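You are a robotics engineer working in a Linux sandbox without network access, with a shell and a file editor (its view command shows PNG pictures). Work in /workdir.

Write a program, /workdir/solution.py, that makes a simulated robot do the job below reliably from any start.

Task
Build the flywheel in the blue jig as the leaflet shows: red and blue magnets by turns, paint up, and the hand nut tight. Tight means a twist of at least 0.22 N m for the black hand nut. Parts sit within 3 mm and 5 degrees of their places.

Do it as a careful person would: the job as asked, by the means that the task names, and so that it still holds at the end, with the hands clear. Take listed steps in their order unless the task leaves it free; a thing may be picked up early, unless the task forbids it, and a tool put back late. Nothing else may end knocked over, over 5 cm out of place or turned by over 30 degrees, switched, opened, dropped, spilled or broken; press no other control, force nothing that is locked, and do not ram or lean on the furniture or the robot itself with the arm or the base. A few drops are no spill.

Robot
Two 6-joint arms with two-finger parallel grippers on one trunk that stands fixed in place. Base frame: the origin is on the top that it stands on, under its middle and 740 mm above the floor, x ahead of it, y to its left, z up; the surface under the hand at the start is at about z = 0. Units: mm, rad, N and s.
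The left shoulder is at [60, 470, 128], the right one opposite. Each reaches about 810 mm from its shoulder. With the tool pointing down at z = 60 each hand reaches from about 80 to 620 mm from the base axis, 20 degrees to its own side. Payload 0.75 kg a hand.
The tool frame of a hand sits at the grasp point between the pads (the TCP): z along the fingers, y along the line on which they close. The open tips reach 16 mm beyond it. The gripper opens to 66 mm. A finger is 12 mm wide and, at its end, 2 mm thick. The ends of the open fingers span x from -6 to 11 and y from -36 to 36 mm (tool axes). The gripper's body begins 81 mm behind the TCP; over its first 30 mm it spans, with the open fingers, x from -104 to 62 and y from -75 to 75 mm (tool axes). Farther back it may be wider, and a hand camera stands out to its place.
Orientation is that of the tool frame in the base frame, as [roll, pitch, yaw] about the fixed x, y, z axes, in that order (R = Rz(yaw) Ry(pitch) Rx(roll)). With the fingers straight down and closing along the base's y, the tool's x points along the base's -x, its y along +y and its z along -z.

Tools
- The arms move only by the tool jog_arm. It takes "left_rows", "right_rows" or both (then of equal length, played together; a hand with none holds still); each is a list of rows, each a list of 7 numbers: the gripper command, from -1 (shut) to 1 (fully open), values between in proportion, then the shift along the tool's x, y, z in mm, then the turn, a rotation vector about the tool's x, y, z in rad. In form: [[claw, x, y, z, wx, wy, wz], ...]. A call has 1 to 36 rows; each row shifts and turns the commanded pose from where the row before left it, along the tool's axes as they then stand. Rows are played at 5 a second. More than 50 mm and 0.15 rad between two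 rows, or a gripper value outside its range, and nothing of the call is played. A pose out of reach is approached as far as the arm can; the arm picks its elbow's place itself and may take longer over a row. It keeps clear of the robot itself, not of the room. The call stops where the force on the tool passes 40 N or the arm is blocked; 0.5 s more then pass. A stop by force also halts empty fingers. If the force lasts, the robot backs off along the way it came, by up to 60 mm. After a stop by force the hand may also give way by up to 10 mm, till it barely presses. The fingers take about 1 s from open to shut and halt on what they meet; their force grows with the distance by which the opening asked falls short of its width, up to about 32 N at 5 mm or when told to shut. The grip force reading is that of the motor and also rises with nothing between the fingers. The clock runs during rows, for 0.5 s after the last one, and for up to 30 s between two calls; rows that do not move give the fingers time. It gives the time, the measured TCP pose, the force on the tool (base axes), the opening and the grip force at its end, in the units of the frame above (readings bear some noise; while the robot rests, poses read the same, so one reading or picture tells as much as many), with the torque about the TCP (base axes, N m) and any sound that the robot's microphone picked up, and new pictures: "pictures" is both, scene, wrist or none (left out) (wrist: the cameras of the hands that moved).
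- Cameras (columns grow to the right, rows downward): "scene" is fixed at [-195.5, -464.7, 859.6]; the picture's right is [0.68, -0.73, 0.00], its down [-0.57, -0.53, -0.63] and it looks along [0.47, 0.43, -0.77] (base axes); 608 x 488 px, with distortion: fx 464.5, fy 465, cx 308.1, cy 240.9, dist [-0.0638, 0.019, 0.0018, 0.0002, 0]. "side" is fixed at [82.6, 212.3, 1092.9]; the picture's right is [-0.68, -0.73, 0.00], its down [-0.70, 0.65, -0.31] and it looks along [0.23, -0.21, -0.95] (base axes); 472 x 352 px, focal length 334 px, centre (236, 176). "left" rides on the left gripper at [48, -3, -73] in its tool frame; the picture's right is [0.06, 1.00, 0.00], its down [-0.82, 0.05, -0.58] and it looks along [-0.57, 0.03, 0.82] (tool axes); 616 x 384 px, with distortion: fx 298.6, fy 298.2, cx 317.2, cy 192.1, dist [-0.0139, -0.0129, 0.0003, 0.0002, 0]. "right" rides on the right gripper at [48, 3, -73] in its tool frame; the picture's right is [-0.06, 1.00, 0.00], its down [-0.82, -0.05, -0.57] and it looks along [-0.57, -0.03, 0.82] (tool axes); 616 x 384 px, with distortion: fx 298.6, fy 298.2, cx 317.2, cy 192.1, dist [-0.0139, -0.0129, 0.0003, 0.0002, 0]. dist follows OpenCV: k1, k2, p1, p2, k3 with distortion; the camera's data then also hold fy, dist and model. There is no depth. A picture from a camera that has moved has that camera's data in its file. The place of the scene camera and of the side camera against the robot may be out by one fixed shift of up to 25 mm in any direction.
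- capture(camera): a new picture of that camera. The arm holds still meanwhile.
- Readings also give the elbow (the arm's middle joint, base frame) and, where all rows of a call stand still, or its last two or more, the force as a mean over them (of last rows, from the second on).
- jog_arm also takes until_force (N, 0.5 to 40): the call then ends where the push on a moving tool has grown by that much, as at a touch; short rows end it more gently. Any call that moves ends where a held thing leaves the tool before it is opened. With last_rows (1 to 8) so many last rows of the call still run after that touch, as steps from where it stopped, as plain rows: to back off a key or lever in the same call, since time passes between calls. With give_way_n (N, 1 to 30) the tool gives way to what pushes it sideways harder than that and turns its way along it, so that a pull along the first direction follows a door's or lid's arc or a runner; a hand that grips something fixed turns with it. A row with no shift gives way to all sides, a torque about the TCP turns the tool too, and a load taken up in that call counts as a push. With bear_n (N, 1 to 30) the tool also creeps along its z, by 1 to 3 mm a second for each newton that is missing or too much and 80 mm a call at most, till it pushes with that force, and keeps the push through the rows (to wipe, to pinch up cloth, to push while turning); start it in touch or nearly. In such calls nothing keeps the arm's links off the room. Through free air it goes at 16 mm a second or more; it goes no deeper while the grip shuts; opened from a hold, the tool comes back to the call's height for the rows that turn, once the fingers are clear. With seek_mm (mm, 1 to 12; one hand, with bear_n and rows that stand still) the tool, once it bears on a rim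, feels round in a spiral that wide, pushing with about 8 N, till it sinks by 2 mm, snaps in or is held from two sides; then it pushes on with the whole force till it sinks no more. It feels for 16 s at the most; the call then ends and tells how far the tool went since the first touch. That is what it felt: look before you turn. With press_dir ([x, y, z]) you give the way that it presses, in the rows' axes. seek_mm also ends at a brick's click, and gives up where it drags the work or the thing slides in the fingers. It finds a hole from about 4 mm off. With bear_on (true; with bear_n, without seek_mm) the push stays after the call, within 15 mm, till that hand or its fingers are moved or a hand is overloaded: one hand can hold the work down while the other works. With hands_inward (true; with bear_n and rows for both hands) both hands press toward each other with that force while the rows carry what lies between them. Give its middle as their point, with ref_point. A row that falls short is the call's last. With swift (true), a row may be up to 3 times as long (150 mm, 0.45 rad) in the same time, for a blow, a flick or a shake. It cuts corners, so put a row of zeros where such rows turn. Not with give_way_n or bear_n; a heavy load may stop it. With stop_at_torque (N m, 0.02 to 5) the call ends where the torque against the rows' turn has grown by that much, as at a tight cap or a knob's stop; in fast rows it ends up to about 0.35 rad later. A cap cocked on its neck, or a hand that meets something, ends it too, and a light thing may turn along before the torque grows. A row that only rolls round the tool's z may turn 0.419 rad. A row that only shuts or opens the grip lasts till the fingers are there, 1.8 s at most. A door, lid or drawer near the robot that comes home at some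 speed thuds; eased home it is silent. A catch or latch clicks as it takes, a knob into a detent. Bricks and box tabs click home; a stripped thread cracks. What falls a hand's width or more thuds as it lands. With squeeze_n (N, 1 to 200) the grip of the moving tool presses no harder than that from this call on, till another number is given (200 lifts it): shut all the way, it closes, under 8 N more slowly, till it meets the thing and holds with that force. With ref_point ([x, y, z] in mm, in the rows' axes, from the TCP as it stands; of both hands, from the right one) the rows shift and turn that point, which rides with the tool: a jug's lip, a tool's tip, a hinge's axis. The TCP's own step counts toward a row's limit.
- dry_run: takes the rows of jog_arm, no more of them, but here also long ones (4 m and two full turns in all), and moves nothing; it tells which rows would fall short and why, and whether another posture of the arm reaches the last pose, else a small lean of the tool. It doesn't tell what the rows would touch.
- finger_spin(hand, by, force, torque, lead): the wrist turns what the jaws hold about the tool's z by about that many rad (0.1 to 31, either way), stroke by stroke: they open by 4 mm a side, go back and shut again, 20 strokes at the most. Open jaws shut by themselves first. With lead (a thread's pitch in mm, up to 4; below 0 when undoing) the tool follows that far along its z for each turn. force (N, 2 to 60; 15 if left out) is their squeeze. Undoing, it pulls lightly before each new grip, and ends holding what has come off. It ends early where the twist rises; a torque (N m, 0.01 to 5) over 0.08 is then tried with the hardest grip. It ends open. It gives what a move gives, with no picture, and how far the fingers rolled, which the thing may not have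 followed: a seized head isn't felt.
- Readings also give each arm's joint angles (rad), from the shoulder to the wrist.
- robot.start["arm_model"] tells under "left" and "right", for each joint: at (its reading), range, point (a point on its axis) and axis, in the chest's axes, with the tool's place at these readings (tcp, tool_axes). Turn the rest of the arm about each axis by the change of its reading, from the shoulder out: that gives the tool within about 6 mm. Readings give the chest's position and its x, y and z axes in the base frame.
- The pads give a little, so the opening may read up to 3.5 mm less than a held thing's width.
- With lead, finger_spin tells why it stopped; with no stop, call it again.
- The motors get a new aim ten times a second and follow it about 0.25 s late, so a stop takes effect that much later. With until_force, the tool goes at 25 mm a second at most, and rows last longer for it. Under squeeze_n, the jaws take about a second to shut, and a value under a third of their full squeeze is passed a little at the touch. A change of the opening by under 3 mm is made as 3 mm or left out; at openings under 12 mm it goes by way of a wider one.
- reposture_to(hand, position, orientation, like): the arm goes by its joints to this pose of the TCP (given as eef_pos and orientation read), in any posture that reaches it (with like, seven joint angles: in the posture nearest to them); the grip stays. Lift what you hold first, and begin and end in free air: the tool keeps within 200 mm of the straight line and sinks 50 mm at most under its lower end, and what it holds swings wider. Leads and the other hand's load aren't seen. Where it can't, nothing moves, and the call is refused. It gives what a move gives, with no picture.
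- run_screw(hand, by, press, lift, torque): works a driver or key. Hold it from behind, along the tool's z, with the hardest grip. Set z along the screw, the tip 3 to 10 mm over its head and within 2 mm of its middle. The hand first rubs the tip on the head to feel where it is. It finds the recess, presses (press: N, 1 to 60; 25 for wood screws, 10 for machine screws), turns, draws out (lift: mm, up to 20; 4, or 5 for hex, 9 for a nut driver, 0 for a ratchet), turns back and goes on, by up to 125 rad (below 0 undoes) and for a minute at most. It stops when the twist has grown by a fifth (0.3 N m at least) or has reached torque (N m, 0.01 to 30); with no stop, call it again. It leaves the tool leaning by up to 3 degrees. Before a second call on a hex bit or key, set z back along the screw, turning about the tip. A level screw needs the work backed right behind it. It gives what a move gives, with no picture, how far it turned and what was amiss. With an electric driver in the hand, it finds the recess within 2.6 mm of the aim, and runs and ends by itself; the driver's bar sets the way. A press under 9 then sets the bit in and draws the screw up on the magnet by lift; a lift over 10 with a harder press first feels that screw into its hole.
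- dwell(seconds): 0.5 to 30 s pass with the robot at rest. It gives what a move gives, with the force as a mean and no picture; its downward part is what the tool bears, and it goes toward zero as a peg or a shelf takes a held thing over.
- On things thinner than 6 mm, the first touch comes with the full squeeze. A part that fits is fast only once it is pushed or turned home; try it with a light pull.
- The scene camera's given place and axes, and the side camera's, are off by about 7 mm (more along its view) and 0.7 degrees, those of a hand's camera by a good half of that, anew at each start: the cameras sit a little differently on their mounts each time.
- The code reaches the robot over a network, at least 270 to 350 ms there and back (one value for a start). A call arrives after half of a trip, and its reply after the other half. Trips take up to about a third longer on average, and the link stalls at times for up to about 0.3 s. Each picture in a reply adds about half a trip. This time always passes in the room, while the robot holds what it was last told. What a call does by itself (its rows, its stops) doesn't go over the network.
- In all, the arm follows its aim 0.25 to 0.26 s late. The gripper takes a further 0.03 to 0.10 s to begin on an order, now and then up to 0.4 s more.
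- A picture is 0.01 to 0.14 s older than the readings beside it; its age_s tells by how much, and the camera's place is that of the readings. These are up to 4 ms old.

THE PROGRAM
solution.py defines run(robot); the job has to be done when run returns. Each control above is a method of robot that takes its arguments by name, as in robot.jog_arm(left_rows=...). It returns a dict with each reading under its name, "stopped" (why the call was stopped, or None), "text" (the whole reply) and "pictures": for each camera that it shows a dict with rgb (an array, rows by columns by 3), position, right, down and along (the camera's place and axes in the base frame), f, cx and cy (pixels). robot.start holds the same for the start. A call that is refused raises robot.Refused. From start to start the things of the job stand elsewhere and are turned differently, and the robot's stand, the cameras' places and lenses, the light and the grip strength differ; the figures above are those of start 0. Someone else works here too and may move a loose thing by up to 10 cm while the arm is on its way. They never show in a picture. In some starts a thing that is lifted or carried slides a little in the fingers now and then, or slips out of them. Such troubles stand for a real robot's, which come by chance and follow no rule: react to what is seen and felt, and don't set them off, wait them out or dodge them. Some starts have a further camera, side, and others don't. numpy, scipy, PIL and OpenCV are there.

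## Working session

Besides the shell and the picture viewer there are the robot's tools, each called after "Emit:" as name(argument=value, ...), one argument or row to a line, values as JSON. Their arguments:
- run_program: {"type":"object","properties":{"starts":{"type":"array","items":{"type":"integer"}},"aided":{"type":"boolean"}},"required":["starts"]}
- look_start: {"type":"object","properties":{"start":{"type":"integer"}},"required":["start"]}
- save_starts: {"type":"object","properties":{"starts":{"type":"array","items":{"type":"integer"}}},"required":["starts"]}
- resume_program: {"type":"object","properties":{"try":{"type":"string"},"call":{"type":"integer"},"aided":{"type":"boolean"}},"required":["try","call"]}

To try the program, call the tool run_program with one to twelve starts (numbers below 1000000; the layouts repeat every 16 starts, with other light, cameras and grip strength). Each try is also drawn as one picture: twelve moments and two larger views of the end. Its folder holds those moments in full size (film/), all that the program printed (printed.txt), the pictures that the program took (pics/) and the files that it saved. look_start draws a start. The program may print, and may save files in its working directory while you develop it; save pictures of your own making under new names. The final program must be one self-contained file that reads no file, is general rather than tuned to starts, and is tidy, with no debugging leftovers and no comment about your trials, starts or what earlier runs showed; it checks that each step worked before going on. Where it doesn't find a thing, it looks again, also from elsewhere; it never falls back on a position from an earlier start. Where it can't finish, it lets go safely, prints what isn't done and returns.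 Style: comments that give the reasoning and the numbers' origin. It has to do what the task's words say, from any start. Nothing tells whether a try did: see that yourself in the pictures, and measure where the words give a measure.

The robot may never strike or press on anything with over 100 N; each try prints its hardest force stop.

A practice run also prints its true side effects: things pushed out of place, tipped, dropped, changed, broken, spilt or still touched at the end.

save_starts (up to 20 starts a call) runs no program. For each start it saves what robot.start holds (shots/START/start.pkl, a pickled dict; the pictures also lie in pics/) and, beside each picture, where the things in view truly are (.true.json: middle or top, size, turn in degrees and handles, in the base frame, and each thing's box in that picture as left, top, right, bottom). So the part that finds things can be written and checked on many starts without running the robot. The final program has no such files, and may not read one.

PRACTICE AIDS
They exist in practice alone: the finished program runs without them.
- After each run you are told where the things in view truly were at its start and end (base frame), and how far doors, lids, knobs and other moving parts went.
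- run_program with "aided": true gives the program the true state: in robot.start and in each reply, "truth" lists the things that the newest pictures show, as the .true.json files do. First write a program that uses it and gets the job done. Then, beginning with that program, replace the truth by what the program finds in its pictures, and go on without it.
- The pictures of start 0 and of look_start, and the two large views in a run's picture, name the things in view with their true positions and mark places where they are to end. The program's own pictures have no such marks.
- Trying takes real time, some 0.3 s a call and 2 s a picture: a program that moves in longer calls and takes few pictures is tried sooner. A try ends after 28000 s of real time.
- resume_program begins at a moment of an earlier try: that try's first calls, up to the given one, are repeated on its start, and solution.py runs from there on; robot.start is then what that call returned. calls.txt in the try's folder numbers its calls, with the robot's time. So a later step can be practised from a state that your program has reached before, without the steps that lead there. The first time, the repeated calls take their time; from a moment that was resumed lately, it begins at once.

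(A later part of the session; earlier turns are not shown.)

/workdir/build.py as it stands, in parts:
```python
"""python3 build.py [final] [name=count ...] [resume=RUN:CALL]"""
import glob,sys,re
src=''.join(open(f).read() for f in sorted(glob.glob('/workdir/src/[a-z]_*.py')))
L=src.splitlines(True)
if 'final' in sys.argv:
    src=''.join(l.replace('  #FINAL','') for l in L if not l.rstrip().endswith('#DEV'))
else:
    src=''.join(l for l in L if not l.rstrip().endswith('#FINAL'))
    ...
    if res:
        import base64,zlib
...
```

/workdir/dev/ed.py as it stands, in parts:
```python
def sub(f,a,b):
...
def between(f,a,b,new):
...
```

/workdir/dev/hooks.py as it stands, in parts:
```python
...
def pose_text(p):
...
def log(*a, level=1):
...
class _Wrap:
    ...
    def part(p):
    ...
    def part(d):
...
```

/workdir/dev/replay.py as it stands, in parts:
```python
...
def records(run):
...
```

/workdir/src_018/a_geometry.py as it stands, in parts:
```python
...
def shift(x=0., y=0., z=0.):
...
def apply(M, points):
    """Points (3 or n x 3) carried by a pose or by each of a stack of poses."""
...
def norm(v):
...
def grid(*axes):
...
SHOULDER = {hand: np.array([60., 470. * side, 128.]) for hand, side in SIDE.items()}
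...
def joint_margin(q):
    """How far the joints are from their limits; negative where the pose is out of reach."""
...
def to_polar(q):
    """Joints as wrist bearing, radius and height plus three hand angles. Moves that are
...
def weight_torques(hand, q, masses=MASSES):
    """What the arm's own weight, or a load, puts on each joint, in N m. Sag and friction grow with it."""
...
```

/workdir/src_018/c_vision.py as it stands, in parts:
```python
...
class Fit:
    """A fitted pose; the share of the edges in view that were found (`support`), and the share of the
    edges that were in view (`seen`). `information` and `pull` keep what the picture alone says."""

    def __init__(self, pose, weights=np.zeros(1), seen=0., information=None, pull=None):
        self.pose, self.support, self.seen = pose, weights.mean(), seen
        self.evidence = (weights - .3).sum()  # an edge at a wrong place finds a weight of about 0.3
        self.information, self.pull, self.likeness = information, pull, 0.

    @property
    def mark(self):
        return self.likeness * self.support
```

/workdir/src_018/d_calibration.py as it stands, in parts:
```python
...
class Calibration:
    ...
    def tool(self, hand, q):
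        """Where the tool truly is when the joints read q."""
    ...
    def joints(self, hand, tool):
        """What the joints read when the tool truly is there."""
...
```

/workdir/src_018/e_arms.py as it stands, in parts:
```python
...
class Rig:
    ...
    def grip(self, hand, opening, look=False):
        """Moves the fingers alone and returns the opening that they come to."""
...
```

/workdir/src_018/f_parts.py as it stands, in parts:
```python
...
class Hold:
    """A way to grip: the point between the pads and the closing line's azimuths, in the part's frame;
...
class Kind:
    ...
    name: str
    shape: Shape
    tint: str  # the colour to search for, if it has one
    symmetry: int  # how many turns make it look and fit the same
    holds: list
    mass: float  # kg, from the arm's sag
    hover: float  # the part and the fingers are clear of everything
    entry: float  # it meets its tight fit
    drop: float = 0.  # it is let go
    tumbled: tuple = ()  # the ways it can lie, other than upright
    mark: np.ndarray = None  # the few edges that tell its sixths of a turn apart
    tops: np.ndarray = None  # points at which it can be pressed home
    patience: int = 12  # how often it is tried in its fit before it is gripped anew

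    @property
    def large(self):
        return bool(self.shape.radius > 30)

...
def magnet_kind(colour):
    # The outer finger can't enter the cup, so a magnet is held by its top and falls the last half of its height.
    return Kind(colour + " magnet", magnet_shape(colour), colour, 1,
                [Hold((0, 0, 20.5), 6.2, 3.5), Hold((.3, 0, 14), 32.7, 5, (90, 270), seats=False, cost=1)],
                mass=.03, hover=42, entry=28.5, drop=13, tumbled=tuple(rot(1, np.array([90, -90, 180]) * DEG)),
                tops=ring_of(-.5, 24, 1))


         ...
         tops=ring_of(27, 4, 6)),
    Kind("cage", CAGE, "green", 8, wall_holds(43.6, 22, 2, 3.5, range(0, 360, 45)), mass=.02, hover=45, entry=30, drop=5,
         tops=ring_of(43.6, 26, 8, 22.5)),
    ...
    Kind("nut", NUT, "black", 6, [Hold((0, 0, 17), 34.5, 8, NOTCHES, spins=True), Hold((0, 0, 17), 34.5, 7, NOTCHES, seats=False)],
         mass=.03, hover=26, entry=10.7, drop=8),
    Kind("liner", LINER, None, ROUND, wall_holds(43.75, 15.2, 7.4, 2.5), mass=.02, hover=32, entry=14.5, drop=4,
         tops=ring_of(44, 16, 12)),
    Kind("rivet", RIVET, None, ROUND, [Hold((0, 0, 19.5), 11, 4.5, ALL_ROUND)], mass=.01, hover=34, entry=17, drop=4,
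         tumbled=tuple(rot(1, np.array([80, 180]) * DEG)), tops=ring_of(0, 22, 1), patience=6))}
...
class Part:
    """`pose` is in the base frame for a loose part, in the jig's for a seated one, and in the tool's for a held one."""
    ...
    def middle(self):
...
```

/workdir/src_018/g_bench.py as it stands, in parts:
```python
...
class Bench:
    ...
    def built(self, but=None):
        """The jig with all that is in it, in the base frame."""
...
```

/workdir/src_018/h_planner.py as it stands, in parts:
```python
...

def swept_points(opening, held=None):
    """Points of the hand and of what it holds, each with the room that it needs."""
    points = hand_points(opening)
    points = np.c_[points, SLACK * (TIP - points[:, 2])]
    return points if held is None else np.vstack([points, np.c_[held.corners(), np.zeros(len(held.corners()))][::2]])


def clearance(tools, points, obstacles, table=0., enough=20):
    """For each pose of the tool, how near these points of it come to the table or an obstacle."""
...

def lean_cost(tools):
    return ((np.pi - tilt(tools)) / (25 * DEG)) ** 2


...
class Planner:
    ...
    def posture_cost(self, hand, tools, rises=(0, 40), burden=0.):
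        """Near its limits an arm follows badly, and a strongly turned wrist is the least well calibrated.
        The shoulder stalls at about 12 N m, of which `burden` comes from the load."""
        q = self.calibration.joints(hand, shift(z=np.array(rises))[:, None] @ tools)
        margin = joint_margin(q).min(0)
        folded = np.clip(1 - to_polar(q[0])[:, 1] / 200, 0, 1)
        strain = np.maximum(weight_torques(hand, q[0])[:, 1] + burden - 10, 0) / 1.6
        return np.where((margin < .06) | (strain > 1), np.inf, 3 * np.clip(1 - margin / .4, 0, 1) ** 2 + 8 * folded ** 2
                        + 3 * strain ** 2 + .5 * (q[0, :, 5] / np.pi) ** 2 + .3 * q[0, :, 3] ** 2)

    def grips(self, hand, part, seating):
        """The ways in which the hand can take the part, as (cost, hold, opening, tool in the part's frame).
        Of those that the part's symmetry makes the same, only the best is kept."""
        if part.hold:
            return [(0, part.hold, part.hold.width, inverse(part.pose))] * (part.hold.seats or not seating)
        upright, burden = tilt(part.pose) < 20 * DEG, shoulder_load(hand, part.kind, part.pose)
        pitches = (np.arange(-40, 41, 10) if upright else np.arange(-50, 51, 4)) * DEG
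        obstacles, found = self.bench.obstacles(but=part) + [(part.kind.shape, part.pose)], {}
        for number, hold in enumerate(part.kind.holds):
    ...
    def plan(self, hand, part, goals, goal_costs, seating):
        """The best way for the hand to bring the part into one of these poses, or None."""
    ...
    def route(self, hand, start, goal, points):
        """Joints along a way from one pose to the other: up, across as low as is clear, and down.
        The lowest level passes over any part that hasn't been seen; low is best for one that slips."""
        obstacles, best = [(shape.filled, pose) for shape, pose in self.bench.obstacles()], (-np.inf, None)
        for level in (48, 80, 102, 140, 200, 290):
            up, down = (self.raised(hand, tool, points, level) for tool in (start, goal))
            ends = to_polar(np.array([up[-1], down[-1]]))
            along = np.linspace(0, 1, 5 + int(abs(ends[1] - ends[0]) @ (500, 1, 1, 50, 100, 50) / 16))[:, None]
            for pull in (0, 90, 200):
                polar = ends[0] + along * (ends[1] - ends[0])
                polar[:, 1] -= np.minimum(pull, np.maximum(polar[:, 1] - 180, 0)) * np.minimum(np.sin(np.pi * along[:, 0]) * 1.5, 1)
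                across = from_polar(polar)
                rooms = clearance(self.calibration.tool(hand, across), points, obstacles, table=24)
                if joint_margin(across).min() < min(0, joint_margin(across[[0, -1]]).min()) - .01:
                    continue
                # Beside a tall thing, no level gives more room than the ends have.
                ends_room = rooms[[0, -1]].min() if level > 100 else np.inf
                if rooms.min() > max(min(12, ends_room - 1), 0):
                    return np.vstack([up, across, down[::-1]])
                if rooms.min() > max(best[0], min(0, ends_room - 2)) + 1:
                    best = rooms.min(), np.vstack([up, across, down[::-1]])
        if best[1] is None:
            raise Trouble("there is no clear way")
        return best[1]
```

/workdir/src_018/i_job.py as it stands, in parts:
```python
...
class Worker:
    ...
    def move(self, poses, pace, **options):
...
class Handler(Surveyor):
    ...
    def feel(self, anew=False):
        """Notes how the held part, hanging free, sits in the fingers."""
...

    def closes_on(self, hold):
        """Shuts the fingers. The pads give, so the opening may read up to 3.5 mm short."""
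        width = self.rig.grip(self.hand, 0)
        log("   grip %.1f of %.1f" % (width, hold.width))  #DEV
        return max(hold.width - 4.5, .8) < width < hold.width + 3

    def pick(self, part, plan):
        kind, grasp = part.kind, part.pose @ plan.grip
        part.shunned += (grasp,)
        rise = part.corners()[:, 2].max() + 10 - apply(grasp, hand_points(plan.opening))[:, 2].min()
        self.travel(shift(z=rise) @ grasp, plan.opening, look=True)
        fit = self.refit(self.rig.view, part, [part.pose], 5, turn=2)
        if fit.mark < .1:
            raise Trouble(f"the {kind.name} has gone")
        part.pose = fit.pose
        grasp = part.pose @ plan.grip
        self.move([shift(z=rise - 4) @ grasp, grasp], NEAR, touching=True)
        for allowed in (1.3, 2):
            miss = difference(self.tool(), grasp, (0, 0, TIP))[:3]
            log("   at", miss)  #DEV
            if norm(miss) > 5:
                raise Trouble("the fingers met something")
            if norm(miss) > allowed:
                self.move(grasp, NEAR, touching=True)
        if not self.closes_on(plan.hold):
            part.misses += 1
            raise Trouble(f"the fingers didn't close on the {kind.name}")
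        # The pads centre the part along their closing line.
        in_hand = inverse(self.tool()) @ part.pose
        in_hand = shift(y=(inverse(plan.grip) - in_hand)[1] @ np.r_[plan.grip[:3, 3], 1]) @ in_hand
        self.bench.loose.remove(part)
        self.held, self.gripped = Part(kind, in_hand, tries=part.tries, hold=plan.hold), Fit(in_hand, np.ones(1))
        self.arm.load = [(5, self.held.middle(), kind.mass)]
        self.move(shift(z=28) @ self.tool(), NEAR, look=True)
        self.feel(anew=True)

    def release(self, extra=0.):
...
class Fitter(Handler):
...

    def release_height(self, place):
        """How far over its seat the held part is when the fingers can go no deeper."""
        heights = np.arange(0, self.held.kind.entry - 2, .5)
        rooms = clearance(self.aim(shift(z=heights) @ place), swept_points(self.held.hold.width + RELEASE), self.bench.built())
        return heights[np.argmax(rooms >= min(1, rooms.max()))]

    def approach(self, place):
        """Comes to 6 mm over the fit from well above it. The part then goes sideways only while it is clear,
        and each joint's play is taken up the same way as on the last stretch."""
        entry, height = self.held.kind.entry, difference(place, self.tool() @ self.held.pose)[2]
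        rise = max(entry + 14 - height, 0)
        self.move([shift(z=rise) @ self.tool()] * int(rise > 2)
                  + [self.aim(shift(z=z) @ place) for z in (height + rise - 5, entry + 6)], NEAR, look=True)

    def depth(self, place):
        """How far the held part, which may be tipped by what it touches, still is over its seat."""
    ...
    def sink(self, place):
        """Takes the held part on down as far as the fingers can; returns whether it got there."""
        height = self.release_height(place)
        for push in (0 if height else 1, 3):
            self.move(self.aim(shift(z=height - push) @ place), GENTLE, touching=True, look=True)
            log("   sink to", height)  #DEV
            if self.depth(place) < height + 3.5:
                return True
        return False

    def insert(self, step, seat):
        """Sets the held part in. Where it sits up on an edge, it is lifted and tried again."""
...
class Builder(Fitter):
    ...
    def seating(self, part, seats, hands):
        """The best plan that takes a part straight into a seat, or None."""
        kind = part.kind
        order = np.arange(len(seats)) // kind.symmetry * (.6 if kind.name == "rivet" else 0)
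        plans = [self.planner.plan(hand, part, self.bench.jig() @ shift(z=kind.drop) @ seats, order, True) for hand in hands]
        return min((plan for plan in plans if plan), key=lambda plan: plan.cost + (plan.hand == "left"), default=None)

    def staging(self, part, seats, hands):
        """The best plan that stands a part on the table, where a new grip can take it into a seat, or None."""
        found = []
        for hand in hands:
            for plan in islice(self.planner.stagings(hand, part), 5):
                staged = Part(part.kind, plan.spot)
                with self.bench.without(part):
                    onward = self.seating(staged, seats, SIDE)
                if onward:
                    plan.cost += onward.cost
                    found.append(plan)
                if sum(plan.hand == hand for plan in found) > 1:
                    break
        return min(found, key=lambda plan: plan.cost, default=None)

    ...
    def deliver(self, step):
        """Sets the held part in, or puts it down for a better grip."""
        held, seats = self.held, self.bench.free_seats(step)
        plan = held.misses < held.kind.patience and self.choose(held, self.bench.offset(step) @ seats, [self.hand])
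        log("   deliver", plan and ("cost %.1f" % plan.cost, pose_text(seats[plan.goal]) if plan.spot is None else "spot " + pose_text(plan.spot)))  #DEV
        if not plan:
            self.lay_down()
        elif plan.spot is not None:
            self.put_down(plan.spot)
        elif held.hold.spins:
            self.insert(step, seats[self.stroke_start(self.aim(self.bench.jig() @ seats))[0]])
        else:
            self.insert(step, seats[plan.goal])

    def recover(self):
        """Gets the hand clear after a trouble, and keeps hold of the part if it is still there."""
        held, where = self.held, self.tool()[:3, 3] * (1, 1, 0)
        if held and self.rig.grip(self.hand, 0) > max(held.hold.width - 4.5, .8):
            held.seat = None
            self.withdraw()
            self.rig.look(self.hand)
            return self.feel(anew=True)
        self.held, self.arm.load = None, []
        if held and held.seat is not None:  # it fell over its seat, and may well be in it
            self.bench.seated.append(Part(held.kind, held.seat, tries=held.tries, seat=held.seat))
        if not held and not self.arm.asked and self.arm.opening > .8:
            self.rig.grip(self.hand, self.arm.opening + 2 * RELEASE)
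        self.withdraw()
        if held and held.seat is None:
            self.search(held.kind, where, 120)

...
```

```bash
cd /workdir; cat dev/ck.py dev/ed.py; cat dev/exs.py; cat dev/dryfit.py | tail -30
```

```text
"""job_at(run, call): job from the newest checkpoint <= call, with the readings and the view of that call"""
from core import *
from replay import records
import os
_log,_snap=log,snap
exec(open('/workdir/dev/hooks.py').read());_D['replay']=True
_R={}
def recs(run):
    if run not in _R: _R.clear();_R[run]=list(records(run))
    return _R[run]
class Fake: pass
def job_at(run,call,ck=None):
    R=recs(run);rb=Fake();rb.start=R[0][2];job=Builder(rb)
    cks=[int(os.path.basename(f)[:4]) for f in glob.glob(f'/workdir/runs/{run}/ck/*.pkl')]
    ck=ck or max([c for c in cks if c<=call] or [min(cks)])
    dev_load(job,pickle.load(open(glob.glob(f'/workdir/runs/{run}/ck/%04d.pkl'%ck)[0],'rb')))
    r=R[call][2];h=next((h for h in SIDE if h+'_rows' in R[call][1]),job.hand);job.hand=h;job.rig.take_in(h,r);job.reply=r;_D['calls']=call
    return job
def pictured(run,a=0,b=10**9): return [i for i,r in enumerate(recs(run)) if a<=i<=b and i and r[2].get('pictures')]
def sub(f,a,b):
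    f='/workdir/src/'+[n for n in __import__('os').listdir('/workdir/src') if n.startswith(f+'_')][0] if len(f)==1 else f
    s=open(f).read();assert s.count(a)==1,(f,a,s.count(a));open(f,'w').write(s.replace(a,b))
def between(f,a,b,new):
    f='/workdir/src/'+[n for n in __import__('os').listdir('/workdir/src') if n.startswith(f+'_')][0] if len(f)==1 else f
    s=open(f).read();assert s.count(a)==1,(f,a,s.count(a));i=s.index(a);j=s.index(b,i+len(a)) if b else len(s);open(f,'w').write(s[:i]+new+s[j:])
"""exs.py RUNGLOB kind: crops of the close views that examine() took of false or doubtful parts"""
import sys,glob,os,re
from ck import *
from mont import mont
ims=[];lab=[]
for run in sorted(glob.glob('/workdir/runs/'+sys.argv[1])):
    nm=os.path.basename(run);lines=open(run+'/out.txt').read().split('\n');last=None
    for i,l in enumerate(lines):
        m=re.match(r'(\d+) \d+    marks \[(.*)\]',l)
        if not m or 'fit '+sys.argv[2] not in lines[i-1]: continue
        marks=np.array(m[2].split(),float);n=int(m[1]);k=marks.argmax()
        if marks.max()<.2: continue
        f=re.search(r'\((\S+) (\S+) (\S+) t(\S+) h',lines[i-len(marks)+k]);p=np.array([float(f[j]) for j in (1,2,3)])
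        job=job_at(nm,n);v=job.rig.view
        uv=v.picture.pixels(apply(inverse(v.picture.pose),p+(0,0,4)));x,y=np.clip(uv.astype(int),45,(570,338))
        ims.append(cv2.resize(v.picture.rgb[y-45:y+45,x-45:x+45][::-1,::-1,::-1],(180,180),interpolation=cv2.INTER_CUBIC));lab.append('%s:%d %.2f t%.0f'%(nm[12:] or nm[-3:],n,marks.max(),float(f[4])));lab[-1]=nm.split('start')[1]+':%d %.2f t%.0f'%(n,marks.max(),float(f[4]))
print(len(ims));mont(ims[:100],'/tmp/m.png',10,1,labels=lab[:100])
from core import *
import pickle,re,glob,collections
def load():
    X=[];why=collections.Counter()
    for f in sorted(glob.glob('../runs/021_*/dry.pkl')):
        for trunk,b,z,yaw,p,claw,P,t in pickle.load(open(f,'rb')):
            m=re.search(r'\(row (\d+): ([^;]*); short by (\S+)',t)
            why[(trunk,m and (int(m[1])>7,m[2]))]+=1
            if m and int(m[1])>7 and 'body' in m[2]:
                k=int(m[1])-7;T=P[k].copy();T[:3,3]=(P[k][:3,3]+P[k-1][:3,3])/2;X.append((trunk,b,z,yaw,p,claw,T))
    return X,why
if __name__=='__main__':
  X,why=load();print(why)
  for trunk in (False,True):
    S=[x for x in X if x[0]==trunk];C=np.array([0,0,0]) if trunk else np.array([60,-470,0])
    print('trunk',trunk)
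    for z in (15,30,50,80,110):
        L=sorted((round(abs(wrapped(x[3]-x[1],180))),round(norm(x[6][:2,3]-C[:2])),round(x[1])) for x in S if x[4]==0 and x[2]==z)
        print(z,' '.join('%d:%d(%d)'%l for l in L[::1+len(L)//16]))
```

```bash
cd /workdir/dev; export OMP_NUM_THREADS=1; python3 --version; python3 - <<'E'
from ed import *
sub('f','''    drop: float = 0.  # it is let go
''','''    drops: tuple = (0,)  # it is let go where the fingers have room: as a rule, and at the most
''')
sub('f','entry=28.5, drop=13,','entry=28.5, drops=(16, 18),')
sub('f','entry=30, drop=5,','entry=30, drops=(11, 14),')
sub('f','entry=10.7, drop=8)','entry=10.7, drops=(8,))')
sub('f','entry=14.5, drop=4,','entry=14.5, drops=(10.5,),')
sub('f','entry=17, drop=4,','entry=17, drops=(7, 11),')
sub('f','''                [Hold((0, 0, 20.5), 6.2, 3.5), Hold((.3, 0, 14), 32.7, 5, (90, 270), seats=False, cost=1)],
''','''                [Hold((0, 0, 20.5), 6.2, 3.5), Hold((.3, 0, 14), 32.7, 5, (90, 270), seats=False, cost=1)]
                + [Hold((0, 0, 20), 6.6, 4, seats=False, cost=3, lean=lean) for lean in (-20, -14, 14, 20)],
''')
sub('f','''    # The outer finger can't enter the cup, so a magnet is held by its top and falls the last half of its height.
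''','''    # The outer finger can't enter the cup, so a magnet is held by its top and falls the last 16 mm.
    # One that stands close to an arm's foot can only be gripped askew.
''')
sub('f','''    @property
    def tips(self):''','''    def fits(self, opening):
        """Whether shut fingers that read this opening hold the part. The pads give by a tenth to a fifth
        of a thin part's width, and by up to 3.5 mm."""
        return max(self.width - min(1.2 + .18 * self.width, 4.5), .8) < opening < self.width + 3

    @property
    def tips(self):''')
between('i','    def closes_on(self, hold):','    def pick(','''    def closes_on(self, hold):
        width = self.rig.grip(self.hand, 0)
        log("   grip %.1f of %.1f" % (width, hold.width))  #DEV
        return hold.fits(width)

''')
sub('i','''        self.bench.loose.remove(part)
        self.held, self.gripped = Part(kind, in_hand, tries=part.tries, hold=plan.hold), Fit(in_hand, np.ones(1))
        self.arm.load = [(5, self.held.middle(), kind.mass)]
        self.move(shift(z=28) @ self.tool(), NEAR, look=True)
        self.feel(anew=True)
''','''        held = Part(kind, in_hand, tries=part.tries, hold=plan.hold)
        self.arm.load = [(5, held.middle(), kind.mass)]
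        # It counts as held only once it has come up; what is stuck, or fixed, is let go again.
        part.misses += 1
        self.move(shift(z=28) @ self.tool(), NEAR, look=True)
        self.bench.loose.remove(part)
        self.held, self.gripped = held, Fit(in_hand, np.ones(1))
        self.feel(anew=True)
''')
sub('i','''        if not self.closes_on(plan.hold):
            part.misses += 1
            raise''','''        part.misses += 1
        if not self.closes_on(plan.hold):
            raise''')
sub('i','''        part.misses += 1
        self.move(shift(z=28)''','''        self.move(shift(z=28)''')
between('i','    def release_height(self, place):','    def approach(','''    def release_height(self, place):
        """How far over its seat the held part is let go. A finger that opens against a rim
        kicks the work, so it gets 3.5 mm of room, which is twice what the arm may be off by."""
        heights = np.arange(0, self.held.kind.drops[-1] + .1, .5)
        rooms = clearance(self.aim(shift(z=heights) @ place), swept_points(self.held.hold.width + RELEASE), self.bench.built())
        log("   room %.1f" % rooms.max())  #DEV
        return heights[np.argmax(rooms >= min(3.5, rooms.max()))]

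''')
sub('i','''            if self.depth(place) < height + 3.5:
                return True
''','''            depth = self.depth(place)
            if depth < height + 3.5:
                if height:  # the arm eases off, so that it doesn't spring when the fingers open
                    self.move(shift(z=max(height - depth, 0)) @ self.tool(), GENTLE, touching=True)
                return True
''')
between('i','        plans = [self.planner.plan(hand, part, self.bench.jig() @ shift(z=kind.drop)','    def staging(','''        goals = (self.bench.jig() @ shift(z=kind.drops)[:, None] @ seats).reshape(-1, 4, 4)
        plans = [self.planner.plan(hand, part, goals, grid(1.5 * np.arange(len(kind.drops)), order).sum(1), True) for hand in hands]
        return min((plan for plan in plans if plan), key=lambda plan: plan.cost + (plan.hand == "left"), default=None)

''')
sub('i','''        log("   deliver", plan and ("cost %.1f" % plan.cost, pose_text(seats[plan.goal]) if''','''        log("   deliver", plan and ("cost %.1f" % plan.cost, pose_text(seats[plan.goal % len(seats)]) if''')
sub('i','''            self.insert(step, seats[plan.goal])''','''            self.insert(step, seats[plan.goal % len(seats)])''')
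sub('i','''        if held and self.rig.grip(self.hand, 0) > max(held.hold.width - 4.5, .8):''','''        if held and self.rig.grip(self.hand, 0) > max(held.hold.width - 4.5, .8):''')
# self-avoidance
sub('h','''def lean_cost(tools):''','''def foot_room(hand, tools):
    """How far poses of the tool are from where the robot would hold it back, to guard the arm's own foot."""
    points = apply(tools, GUARDS[:, :3]) - SHOULDER[hand] * (1, 1, 0)
    points[..., 2] = np.maximum(points[..., 2] - 47, 0)
    return (norm(points) - GUARDS[:, 3]).min(-1)


def lean_cost(tools):''')
sub('h','''

def swept_points(''','''# Points of the tool, each with the distance that the robot keeps between it and the lowest 47 mm
# of the shoulder's upright axis. Mapped with dry_run, to about 8 mm.
GUARDS = np.array([(0, -42, -12, 124), (0, 42, -12, 124), (0, -42, -76, 143), (0, 42, -76, 143), (0, 0, -150, 175)])


def swept_points(''')
between('h','        q = self.calibration.joints(hand, shift(z=np.array(rises))','    def grips(','''        tools = shift(z=np.array(rises))[:, None] @ tools
        q = self.calibration.joints(hand, tools)
        margin, room = joint_margin(q).min(0), foot_room(hand, tools).min(0)
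        folded = np.clip(1 - to_polar(q[0])[:, 1] / 200, 0, 1)
        strain = np.maximum(weight_torques(hand, q[0])[:, 1] + burden - 10, 0) / 1.6
        costs = (3 * np.clip(1 - margin / .4, 0, 1) ** 2 + 6 * np.clip(1 - room / 30, 0, 1) ** 2 + 8 * folded ** 2
                 + 3 * strain ** 2 + .5 * (q[0, :, 5] / np.pi) ** 2 + .3 * q[0, :, 3] ** 2)
        return np.where((margin < .06) | (room < 2) | (strain > 1), np.inf, costs)

''')
sub('h','''                rooms = clearance(self.calibration.tool(hand, across), points, obstacles, table=24)
''','''                tools = self.calibration.tool(hand, across)
                rooms = np.minimum(clearance(tools, points, obstacles, table=24), foot_room(hand, tools))
''')
E
grep -n "def grid" -A6 ../src/a_geometry.py; grep -n "def apply" -A8 ../src/a_geometry.py; python3 - <<'E'
from replay import records
import re
n=0
for run in ('018_start98','018_start109','018_start102'):
  for i,r in enumerate(records(run)):
    if i and any('reach' in k for k in r[2]):
        n+=1
        if n<3: print(run,i,[(k,v) for k,v in r[2].items() if 'reach' in k], 'text' in r[2] and [l for l in r[2]['text'].split('\n') if 'reach' in l])
print(n)
E
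```

```text
Python 3.13.15
101:def grid(*axes):
102-    return np.stack(np.meshgrid(*axes, indexing="ij"), -1).reshape(-1, len(axes))
103-
104-
105-def downward(yaw, pitch):
106-    """Tool turned fingers down; with yaw 0 its camera looks ahead, and pitch lifts the tips ahead."""
107-    return rot(2, yaw) @ rot(1, np.pi - np.asarray(pitch))
53:def apply(M, points):
54-    """Points (3 or n x 3) carried by a pose or by each of a stack of poses."""
55-    points = np.asarray(points, float)
56-    if points.ndim == 1:
57-        return M[..., :3, :3] @ points + M[..., :3, 3]
58-    return points @ M[..., :3, :3].swapaxes(-1, -2) + M[..., None, :3, 3]
59-
60-
61-def norm(v):
018_start98 260 [('right hand out of reach, approached as far as the arm can', "row 21 (row 21: the arm would meet the robot's body; short by 16.0 mm and 0.0 rad)")] ["right hand out of reach, approached as far as the arm can: row 21 (row 21: the arm would meet the robot's body; short by 16.0 mm and 0.0 rad)"]
018_start98 264 [('right hand out of reach, approached as far as the arm can', "row 11 (row 11: the arm would meet the robot's body; short by 7.0 mm and 0.0 rad)")] ["right hand out of reach, approached as far as the arm can: row 11 (row 11: the arm would meet the robot's body; short by 7.0 mm and 0.0 rad)"]
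24
```

```bash
cd /workdir; cat dev/lg.sh; grep -n "feel\|searched" runs/018_start109/out.txt | awk -F: '{print $2}' | awk '$1>380' | head -70 | cut -c1-110
```

```text
#!/bin/bash
# lg.sh RUN [from_call] [to_call] [regex to drop]
awk -v a=${2:-0} -v b=${3:-99999} '$1>=a && $1<=b' /workdir/runs/$1*/out.txt | grep -v " ~    \(  *move\| *searched\| *marks\| *twist\)" | grep -v "measure\|  part \| jig 0\|TROUBLE" | grep -v "${4:-XXXX}" | cut -c1-${W:-150}
383 1240 ~     searched 0.79 46 vs 0.79 46 [-0.1 -0.0 -0.2|-0.5 0.4 -0.5]
383 1240    feel 0.79 1.00 [-0.1 -0.0 -0.2|-0.5 0.4 -0.5] *
384 1242    feel 0.80 1.00 [0.0 -0.0 -0.1|0.0 -0.0 -0.0] 
394 1270 ~     searched 0.80 48 vs 0.80 48 [0.6 -0.0 0.1|0.2 0.6 -0.1]
394 1270    feel 0.80 1.00 [0.6 -0.0 0.1|0.2 0.4 -0.1] *
395 1273    feel 0.79 1.00 [0.0 -0.0 -0.0|0.0 0.0 -0.1] 
404 1298 ~     searched 0.78 45 vs 0.78 45 [-0.1 0.0 -0.1|-0.0 0.2 -0.6]
404 1298    feel 0.78 1.00 [-0.0 0.0 -0.1|-0.0 0.4 -0.6] *
405 1301    feel 0.79 1.00 [0.0 -0.0 -0.0|0.0 -0.0 -0.0] 
415 1328 ~     searched 0.79 46 vs 0.79 46 [0.0 -0.0 0.1|-0.1 0.1 0.1]
415 1328    feel 0.79 1.00 [0.1 -0.0 0.0|-0.1 0.3 0.1] *
416 1331    feel 0.78 1.00 [0.1 -0.0 -0.1|-0.0 0.1 -0.1] 
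425 1357 ~     searched 0.79 47 vs 0.79 47 [-0.1 -0.1 0.2|0.1 0.4 -0.1]
425 1357    feel 0.79 1.00 [-0.1 -0.1 0.2|0.1 0.4 -0.1] *
426 1360    feel 0.76 1.00 [0.0 -0.0 -0.0|0.0 0.1 -0.0] 
435 1386 ~     searched 0.78 45 vs 0.78 45 [0.1 -0.0 0.0|-0.1 0.4 -0.1]
435 1386    feel 0.78 1.00 [0.1 -0.0 0.0|-0.1 0.4 -0.1] *
436 1389    feel 0.77 1.00 [0.0 -0.0 -0.1|0.0 -0.0 0.0] 
445 1414 ~     searched 0.81 47 vs 0.81 47 [0.5 -0.1 -0.3|0.0 0.5 0.2]
445 1414    feel 0.81 1.00 [0.4 -0.1 -0.3|0.0 0.3 0.2] *
446 1417    feel 0.81 1.00 [0.1 -0.0 -0.1|-0.1 0.1 -0.0] 
456 1444 ~     searched 0.78 46 vs 0.78 46 [-0.4 -0.0 -0.0|0.2 0.5 0.4]
456 1444    feel 0.78 1.00 [-0.3 -0.0 -0.0|0.2 0.7 0.4] *
457 1447    feel 0.78 1.00 [0.0 -0.0 -0.0|0.1 -0.2 0.0] 
467 1474 ~     searched 0.79 46 vs 0.78 46 [-0.2 -0.1 -0.3|-0.2 0.4 -0.1]
467 1474    feel 0.78 1.00 [-0.2 -0.1 -0.3|-0.2 0.4 -0.1] *
468 1477    feel 0.79 1.00 [0.0 -0.0 -0.1|0.0 -0.0 0.0] 
477 1503 ~     searched 0.78 45 vs 0.78 45 [0.2 -0.0 -0.2|0.0 0.3 -0.6]
477 1503    feel 0.78 1.00 [0.2 -0.0 -0.2|0.0 0.3 -0.6] *
480 1507 ~     searched 0.79 46 vs 0.79 46 [-0.0 -0.0 0.0|-0.0 -0.0 0.0]
480 1507    feel 0.79 1.00 [-0.0 -0.0 0.0|0.0 0.1 0.0] *
481 1510    feel 0.79 1.00 [0.1 0.0 -0.1|0.0 -0.1 0.0] 
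```

```bash
cd /workdir; grep  "feel 0.[3456]\|searched 0.[3456]" runs/018_start109/out.txt | head -24 | cut -c1-110; cat dev/mont.py | head -20; grep -n "def snap" -A16 dev/hooks.py
```

```text
67 306 ~     searched 0.68 72 vs 0.68 72 [-0.0 -0.0 0.1|-0.0 -0.1 -0.2]
67 306    feel 0.68 1.00 [-0.0 -0.0 0.2|-0.0 -0.1 -0.2] *
98 407 ~     searched 0.64 20 vs 0.65 20 [0.3 -0.1 0.6|0.5 2.2 -0.0]
98 407    feel 0.65 1.00 [0.0 -0.1 0.3|0.3 0.3 -0.0] 
99 409 ~     searched 0.69 22 vs 0.69 22 [0.2 0.1 -0.7|-0.3 -0.1 0.0]
99 409    feel 0.69 1.00 [0.1 0.1 -0.5|-0.3 -0.1 0.0] 
100 411 ~     searched 0.67 15 vs 0.59 12 [-2.5 -0.0 0.3|-0.2 -15.4 0.0]
100 411    feel 0.59 1.00 [-0.1 -0.0 0.5|-0.1 0.5 -0.0] 
112 454    feel 0.66 1.00 [0.4 0.1 0.2|-0.5 -0.2 0.0] 
114 458    feel 0.66 1.00 [-0.0 0.2 0.0|-0.9 -0.1 -0.0] 
115 461    feel 0.63 1.00 [0.0 -0.2 -0.3|1.2 -0.2 0.0] 
116 462    feel 0.64 1.00 [0.1 -0.2 -0.1|0.8 0.1 0.0] 
151 574 ~     searched 0.60 18 vs 0.59 18 [0.3 -0.2 -0.7|0.9 -0.0 -0.0]
151 574    feel 0.59 1.00 [0.1 -0.1 -0.2|0.2 0.2 -0.0] 
152 577    feel 0.61 1.00 [-0.1 0.1 0.4|-0.4 0.2 0.0] 
153 579    feel 0.67 1.00 [0.2 -0.1 -0.2|0.4 0.8 -0.1] 
170 632    feel 0.65 0.78 [0.1 -0.0 -0.0|0.0 -0.2 0.2] 
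171 635    feel 0.66 0.77 [-0.0 -0.0 -0.0|-0.0 0.1 -0.1] 
172 637    feel 0.66 0.77 [-0.0 0.2 0.1|-0.1 -0.1 -0.2] 
185 681    feel 0.66 1.00 [0.0 -0.0 0.0|0.3 0.1 0.1] 
186 683 ~     searched 0.62 20 vs 0.62 19 [0.1 -0.1 -0.3|0.3 -0.2 0.3]
186 683    feel 0.62 1.00 [0.0 0.0 -0.1|-0.2 -0.3 0.1] 
187 685 ~     searched 0.55 15 vs 0.55 15 [0.0 -0.0 0.0|0.2 0.0 0.3]
187 685    feel 0.55 1.00 [0.0 -0.0 0.1|0.1 0.1 0.2] 
import cv2,sys,numpy as np,os
def mont(files,out,cols=2,scale=1.5,rot=False,labels=None):
    ims=[]
    for k,f in enumerate(files):
        im=cv2.imread(f) if isinstance(f,str) else f
        if rot: im=im[::-1,::-1]
        im=cv2.resize(im,None,fx=scale,fy=scale,interpolation=cv2.INTER_CUBIC if scale>1 else cv2.INTER_AREA)
        lab=labels[k] if labels else (os.path.basename(f)[:-4] if isinstance(f,str) else str(k))
        cv2.putText(im,lab,(4,16),0,0.5,(0,0,0),3);cv2.putText(im,lab,(4,16),0,0.5,(0,255,255),1)
        ims.append(im)
    h=max(i.shape[0] for i in ims); w=max(i.shape[1] for i in ims)
    ims=[cv2.copyMakeBorder(i,0,h-i.shape[0],0,w-i.shape[1],0) for i in ims]
    while len(ims)%cols: ims.append(np.zeros_like(ims[0]))
    cv2.imwrite(out,np.vstack([np.hstack(ims[i:i+cols]) for i in range(0,len(ims),cols)]))
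if __name__=='__main__':
    a=sys.argv[1:]
    mont(a[3:],'/tmp/m.png',int(a[0]),float(a[1]),int(a[2]))
11:def snap(tag, sighting, pose):
12-    if not _D['out'] or _D.get('nosnap'): return
13-    pic = sighting.picture; k = 2
14-    im = cv2.resize(pic.rgb[..., ::-1], None, fx=k, fy=k, interpolation=cv2.INTER_CUBIC)
15-    if pose is not None:
16-        uv = sighting.drawn(pose, sighting.edges(pose))[0]; uv = (uv[sighting.usable(uv)] + .5) * k - .5
17-        for u in uv: cv2.circle(im, (int(round(u[0])), int(round(u[1]))), 1, (255, 0, 255), -1)
18-        if len(uv):
19-            x0, y0 = np.maximum(uv.min(0) - 50, 0).astype(int); x1, y1 = (uv.max(0) + 50).astype(int); im = im[y0:y1, x0:x1]
20-    os.makedirs(_D['dir'] + '/snaps', exist_ok=True)
21-    cv2.imwrite(_D['dir'] + '/snaps/%04d_%s.jpg' % (_D['calls'], tag.replace(' ', '_')), im[::-1, ::-1], [cv2.IMWRITE_JPEG_QUALITY, 88])
22-def log_parts(job):
23-    for p in job.bench.loose: log("  part", p.kind.name, "%.2f" % p.likeness, pose_text(p.pose))
24-class _Wrap:
25-    def __init__(s, robot):
26-        s.robot, s.start, s.Refused = robot, robot.start, robot.Refused
27-        s.f = None if _D['replay'] else open('replies.pkl', 'wb')
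```

```bash
cd /workdir; grep -n "PART\|trouble" runs/018_start109/out.txt | grep -i "magnet\|trouble" | cut -d: -f2- | cut -c1-100 | head -30; W=120 dev/lg.sh 018_start109 268 312 "grip\|guide\|at \[" | head -50
```

```text
50 245 trouble: the arm stopped: stopped in row 6 (right hand): the held thing left the tool; the co
159 597 trouble: the arm stopped: stopped in row 6 (right hand): the force on the tool passed its li
176 646 PART red magnet 0.72 (353.1 -203.9 5.0 t0.0 h0.0) ('right', 1.4)
191 696 PART red magnet 0.71 (311.8 -202.5 5.0 t0.0 h0.0) ('right', 1.4)
204 728 PART red magnet 0.70 (430.2 -149.2 -0.0 t0.0 h72.0) ('right', 1.4)
220 778 PART red magnet 0.69 (354.2 -135.3 -0.0 t0.0 h72.0) ('right', 2.0)
234 822 PART blue magnet 0.68 (355.1 -268.8 -0.0 t0.0 h0.0) ('right', 1.7)
247 859 PART blue magnet 0.67 (311.4 -270.0 -0.0 t0.0 h0.0) ('right', 1.8)
278 938 trouble: the blue magnet won't go in
293 977 PART blue magnet 0.64 (507.5 -216.2 -0.0 t0.0 h28.8) ('right', 1.5)
309 1025 PART blue magnet 0.37 (215.2 -277.7 -0.0 t0.0 h-115.2) ('right', 1.5)
311 1036 trouble: the blue magnet can't be reached
312 1038 PART blue magnet 0.20 (224.8 -257.5 5.6 t89.8 h77.8) None
324 1070 PART blue magnet 2.00 (173.5 -23.5 3.0 t90.0 h-100.0) ('right', 1.2)
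334 1100 PART blue magnet 2.00 (172.9 -23.7 3.0 t90.0 h-100.0) ('right', 1.2)
345 1131 PART blue magnet 2.00 (172.5 -23.2 3.0 t90.0 h-100.0) ('right', 1.2)
356 1161 PART blue magnet 2.00 (173.1 -23.9 3.0 t90.0 h-100.0) ('right', 1.2)
367 1191 PART blue magnet 2.00 (172.5 -23.6 3.0 t90.0 h-100.0) ('right', 1.2)
377 1220 PART blue magnet 2.00 (172.6 -23.3 3.0 t90.0 h-100.0) ('right', 1.2)
387 1249 PART blue magnet 2.00 (170.8 -22.3 3.0 t90.0 h-100.0) ('right', 1.2)
398 1279 PART blue magnet 2.00 (173.3 -23.4 3.0 t90.0 h-100.0) ('right', 1.2)
408 1307 PART blue magnet 2.00 (173.2 -22.8 3.0 t90.0 h-100.0) ('right', 1.2)
419 1337 PART blue magnet 2.00 (172.3 -23.7 3.0 t90.0 h-100.0) ('right', 1.2)
429 1366 PART blue magnet 2.00 (172.7 -23.4 3.0 t90.0 h-100.0) ('right', 1.2)
439 1395 PART blue magnet 2.00 (174.1 -23.2 3.0 t90.0 h-100.0) ('right', 1.2)
449 1423 PART blue magnet 2.00 (174.9 -23.9 3.0 t90.0 h-100.0) ('right', 1.2)
460 1453 PART blue magnet 2.00 (171.6 -23.7 3.0 t90.0 h-100.0) ('right', 1.2)
471 1483 PART blue magnet 2.00 (173.0 -23.3 3.0 t90.0 h-100.0) ('right', 1.2)
268 913 ~       truth blue magnet [352.0, -5.0, 64.0] yaw 48.0 tilt 33
268 913    sink to 13.5
268 913    feel 0.40 1.00 [-0.4 -0.1 -0.2|1.4 -0.5 -0.5] 
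268 913    depth 23.9 [0.7 -4.5 23.8|0.3 -1.8 0.5]
269 916    sink to 13.5
269 916    feel 0.39 1.00 [-0.4 -0.1 -0.2|1.1 -0.3 -0.4] 
269 916    depth 23.8 [0.8 -4.5 23.6|0.3 -1.9 0.5]
270 918 ~       truth flywheel hub [320.0, -39.0, 46.0] yaw -88.0 tilt 0
270 918 ~       truth blue magnet [348.0, -2.0, 78.0] yaw 46.0 tilt 33
270 918    feel 0.48 1.00 [-0.3 -0.1 -0.2|0.8 0.4 -0.1] 
270 918    over [-0.3 0.5 37.7|0.3 -1.3 -0.1]
271 921 ~       truth blue magnet [349.0, -1.0, 74.0] yaw 46.0 tilt 32
271 921    feel 0.43 1.00 [0.1 -0.0 0.2|0.3 0.4 -2.0] 
271 921    depth 32.4 [2.9 1.2 32.3|-0.3 -1.4 2.3]
272 923 ~       truth blue magnet [349.0, -4.0, 78.0] yaw 46.0 tilt 31
272 923    feel 0.45 1.00 [-0.1 0.0 0.1|0.2 -0.3 -1.2] 
272 923    over [0.1 -0.8 37.0|0.6 0.2 0.9]
273 926 ~       truth blue magnet [351.0, -2.0, 72.0] yaw 46.0 tilt 30
273 926    feel 0.61 1.00 [-5.1 0.6 1.8|-1.8 -42.9 1.7] *
273 926    depth 43.6 [1.6 11.6 32.7|42.9 0.1 0.4]
274 928 ~       truth blue magnet [349.0, -3.0, 78.0] yaw 45.0 tilt 30
274 928    feel 0.43 1.00 [0.0 0.0 0.0|-0.1 0.8 0.6] 
274 928    over [0.2 0.4 36.5|-0.6 -0.4 -0.3]
275 931 ~       truth blue magnet [353.0, -6.0, 64.0] yaw 46.0 tilt 31
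275 931    feel 0.43 1.00 [-0.0 -0.0 0.0|0.2 -0.3 -0.4] 
275 931    depth 22.6 [1.6 -3.7 22.5|0.3 -0.2 0.4]
276 933 ~       truth red magnet [320.0, 6.0, 48.0] yaw 89.0 tilt 0
276 933 ~       truth blue magnet [353.0, -6.0, 64.0] yaw 46.0 tilt 32
276 933 ~       truth red magnet [273.0, -40.0, 48.0] yaw 179.0 tilt 0
276 933    sink to 13.5
276 933    feel 0.43 1.00 [-0.1 0.0 -0.1|0.0 -0.5 -0.5] 
276 933    depth 22.2 [1.5 -4.2 22.2|0.1 -0.5 0.4]
277 936    sink to 13.5
277 936    feel 0.44 1.00 [-0.1 -0.0 0.1|0.2 -0.2 -0.3] 
277 936    depth 21.8 [1.7 -4.1 21.7|-0.0 -1.0 0.1]
278 938 ~       truth blue magnet [350.0, -4.0, 78.0] yaw 45.0 tilt 31
278 938    feel 0.76 1.00 [-3.0 -0.2 4.8|0.9 -22.5 2.1] *
278 938    over [-3.8 5.2 32.0|16.8 15.1 -1.7]
278 938 trouble: the blue magnet won't go in
280 942 ~       truth blue magnet [350.0, -4.0, 109.0] yaw 45.0 tilt 31
281 943    feel 0.88 1.00 [-0.0 -0.1 0.3|0.3 0.5 0.7] *
281 943    deliver ('cost 0.9', '(-34.2 -34.2 35.5 t0.0 h-135.0)')
282 951 ~       truth blue magnet [275.0, -92.0, 109.0] yaw -124.0 tilt 13
283 954 ~       truth blue magnet [289.0, -75.0, 87.0] yaw -134.0 tilt 10
283 954    feel 0.91 1.00 [-0.0 0.0 -0.1|0.0 0.1 0.2] 
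283 954    over [0.3 0.4 40.9|0.0 0.3 -0.8]
284 956 ~       truth blue magnet [289.0, -74.0, 80.0] yaw -134.0 tilt 10
284 956    feel 0.95 1.00 [0.0 -0.0 -0.0|0.1 -0.0 -0.5] 
284 956    over [0.0 1.4 33.8|0.1 0.0 0.4]
285 958 ~       truth blue magnet [290.0, -74.0, 73.0] yaw -134.0 tilt 6
```

```bash
cd /workdir; W=150 dev/lg.sh 018_start109 309 334 "guide\|at \[" | head -60
```

```text
309 1025    check seated 0.47 = 0.71 0.66, 1.00 [-0.6 -0.9 -0.2|0.1 -0.1 4.6] proud 0.50 = 0.69 0.72 [-1.5 -1.7 4.3|-2.4 -1.1 1.5]
309 1025 PART blue magnet 0.37 (215.2 -277.7 -0.0 t0.0 h-115.2) ('right', 1.5)
310 1030    fit blue magnet 0.06 = 0.23 0.28, 1.00 (212.2 -266.7 -0.3 t0.2 h-117.9) [-2.9 10.9 -0.3|0.2 0.1 -2.7]
310 1030    fit blue magnet 0.25 = 0.43 0.58, 1.00 (212.1 -288.7 4.8 t89.6 h68.5) [0.6 -0.8 -6.0|-48.1 -115.4 -125.8]
310 1030    fit blue magnet 0.48 = 0.56 0.86, 1.00 (223.8 -255.8 6.9 t90.0 h71.6) [3.9 9.6 -6.2|50.4 113.2 -123.8]
310 1030    fit blue magnet 0.05 = 0.18 0.29, 1.00 (222.5 -269.9 24.2 t179.6 h18.3) [6.2 5.7 0.2|-160.7 80.8 0.6]
310 1030    fit blue magnet 0.06 = 0.23 0.28, 1.00 (212.2 -266.7 -0.3 t0.2 h-117.9) [-2.9 10.9 -0.3|0.2 0.1 -2.7]
310 1030    fit blue magnet 0.59 = 0.65 0.90, 1.00 (223.7 -255.9 6.7 t86.5 h72.8) [3.7 9.5 -5.7|50.8 108.1 -126.8]
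310 1030    fit blue magnet 0.29 = 0.44 0.66, 1.00 (212.0 -288.6 5.5 t89.4 h60.7) [0.3 -0.7 -5.2|39.6 118.1 125.8]
311 1036    fit blue magnet 0.23 = 0.47 0.50, 1.00 (224.8 -257.5 5.6 t89.8 h77.8) [5.0 7.8 -7.5|55.9 107.3 -120.6]
311 1036    fit blue magnet 0.21 = 0.46 0.45, 1.00 (225.2 -257.2 4.9 t90.2 h72.2) [5.3 8.2 -8.3|51.4 112.7 -123.2]
311 1036    fit blue magnet 0.12 = 0.25 0.49, 1.00 (212.5 -290.0 4.5 t89.0 h61.2) [0.8 -2.1 -6.1|39.3 118.0 126.5]
311 1036    fit blue magnet 0.12 = 0.27 0.45, 1.00 (213.2 -289.6 3.9 t89.6 h67.5) [1.1 -1.5 -6.8|-41.8 -118.4 -126.4]
311 1036    marks [0.3  0.28 0.15 0.16]
311 1036 trouble: the blue magnet can't be reached
312 1038 PART blue magnet 0.20 (224.8 -257.5 5.6 t89.8 h77.8) None
313 1041    fit blue magnet 0.09 = 0.27 0.33, 1.00 (218.9 -283.4 -1.5 t1.2 h-100.1) [-1.6 -13.7 6.0|43.6 119.7 -125.0]
313 1041    fit blue magnet 0.47 = 0.65 0.73, 1.00 (224.2 -256.0 3.5 t90.0 h-103.3) [-0.2 1.4 0.2|-58.1 -165.6 0.4]
313 1041    fit blue magnet 0.20 = 0.43 0.46, 1.00 (225.4 -256.8 4.3 t90.3 h70.1) [0.5 0.7 -1.4|3.3 7.4 0.5]
313 1041    fit blue magnet 0.10 = 0.26 0.38, 1.00 (216.7 -270.1 24.4 t178.2 h120.0) [-3.6 -0.6 7.9|86.0 -21.6 11.7]
313 1041    fit blue magnet 0.24 = 0.45 0.53, 1.00 (224.6 -257.2 5.1 t90.0 h79.5) [-0.0 0.2 -0.5|-0.1 -0.6 1.2]
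313 1041    fit blue magnet 0.58 = 0.65 0.89, 1.00 (224.6 -257.3 4.6 t89.9 h-101.8) [-0.4 0.3 1.3|-63.5 -168.1 0.5]
313 1041    fit blue magnet 0.24 = 0.46 0.51, 1.00 (225.2 -256.0 4.1 t92.2 h75.2) [0.4 1.6 -2.0|3.2 1.8 0.3]
314 1047    fit blue magnet 0.57 = 0.67 0.85, 1.00 (224.4 -256.4 4.8 t90.2 h-101.6) [-0.7 1.2 1.5|63.8 168.3 0.1]
314 1047    fit blue magnet 0.54 = 0.66 0.82, 1.00 (224.0 -256.3 5.1 t90.3 h-103.1) [-1.0 1.2 1.7|-62.7 -166.9 -0.1]
314 1047    fit blue magnet 0.52 = 0.67 0.77, 1.00 (223.4 -256.3 6.9 t90.6 h81.8) [-1.2 1.2 1.1|-0.4 -3.4 0.6]
314 1047    fit blue magnet 0.52 = 0.67 0.78, 1.00 (224.3 -256.3 5.9 t91.2 h83.6) [-0.3 1.2 0.1|-0.6 -5.4 0.5]
314 1047    marks [0.46 0.46 0.3  0.28]
314 1047    plan cost 4.8 lean 13 opening 37.7 goal (172.8 -24.1 3.0 t90.0 h-100.0)
315 1052    fit blue magnet 0.49 = 0.63 0.78, 1.00 (224.8 -257.0 4.8 t89.9 h-101.7) [0.4 -0.6 0.1|-0.2 0.2 -0.0]
319 1058 ~       truth blue magnet [218.0, -266.0, 5.0] yaw -21.0 tilt 90
319 1058    grip 31.0 of 32.7
320 1060 ~       truth blue magnet [216.0, -267.0, 32.0] yaw -23.0 tilt 90
320 1060    feel 0.80 1.00 [-0.7 -0.3 0.1|-1.4 0.4 1.6] *
320 1060    deliver None
321 1064 ~       truth blue magnet [171.0, -33.0, 20.0] yaw 73.0 tilt 91
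321 1064    feel 0.80 1.00 [-0.0 0.0 0.0|0.0 0.0 0.1] 
322 1066 ~       truth blue magnet [171.0, -34.0, 4.0] yaw 77.0 tilt 90
322 1066    put down [0.7 0.6 1.0|0.2 -0.2 0.0]
324 1070 PART blue magnet 2.00 (173.5 -23.5 3.0 t90.0 h-100.0) ('right', 1.2)
325 1074    fit blue magnet 0.10 = 0.33 0.31, 1.00 (169.8 -44.6 0.0 t0.9 h-98.5) [-1.3 -8.2 7.9|-88.5 15.1 1.9]
325 1074    fit blue magnet 0.51 = 0.63 0.81, 1.00 (173.1 -23.3 3.7 t90.2 h-99.5) [-0.4 0.1 0.7|0.1 -0.3 0.3]
325 1074    fit blue magnet 0.38 = 0.58 0.66, 1.00 (173.0 -23.1 4.2 t90.7 h80.7) [-0.3 0.4 -1.3|-30.0 -177.4 -1.0]
325 1074    fit blue magnet 0.05 = 0.22 0.24, 1.00 (171.0 -33.4 23.7 t179.7 h-60.9) [-0.7 0.7 7.6|88.0 -17.4 -1.7]
325 1074    fit blue magnet 0.51 = 0.63 0.81, 1.00 (173.1 -23.3 3.7 t90.2 h-99.4) [-0.4 0.1 0.7|0.1 -0.3 0.3]
325 1074    fit blue magnet 0.49 = 0.63 0.79, 1.00 (173.0 -23.7 4.4 t89.9 h-98.5) [-0.6 -0.2 1.5|-0.5 -1.9 -0.4]
325 1074    fit blue magnet 0.49 = 0.63 0.79, 1.00 (173.0 -23.7 4.4 t89.9 h-98.5) [-0.6 -0.2 1.5|-0.5 -1.9 -0.4]
326 1080    fit blue magnet 0.56 = 0.61 0.91, 1.00 (173.8 -23.4 3.6 t89.9 h-99.9) [0.4 0.1 0.6|-0.1 0.2 0.3]
326 1080    fit blue magnet 0.56 = 0.61 0.91, 1.00 (173.8 -23.4 3.6 t89.9 h-99.9) [0.4 0.1 0.6|-0.1 0.2 0.3]
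326 1080    fit blue magnet 0.57 = 0.63 0.91, 1.00 (174.0 -23.4 3.7 t89.7 h-99.8) [0.6 0.1 0.8|-0.3 0.1 0.3]
326 1080    fit blue magnet 0.57 = 0.63 0.91, 1.00 (174.0 -23.4 3.7 t89.7 h-99.8) [0.6 0.1 0.8|-0.3 0.1 0.3]
326 1080    marks [0.48 0.45 0.43 0.43]
326 1080    plan cost 1.1 lean 2 opening 42.7 goal (172.8 -24.1 3.0 t90.0 h-100.0)
327 1085    fit blue magnet 0.56 = 0.69 0.81, 1.00 (173.1 -23.4 4.2 t90.0 h-99.6) [-0.7 -0.0 0.7|0.0 -0.3 0.0]
329 1089 ~       truth blue magnet [170.0, -34.0, 4.0] yaw 166.0 tilt 90
329 1089    grip 31.2 of 32.7
330 1091 ~       truth blue magnet [171.0, -35.0, 31.0] yaw -107.0 tilt 90
330 1091    feel 0.79 1.00 [0.3 -0.1 0.5|-0.0 0.4 -0.1] *
330 1091    deliver None
331 1094 ~       truth blue magnet [171.0, -34.0, 20.0] yaw 109.0 tilt 91
```

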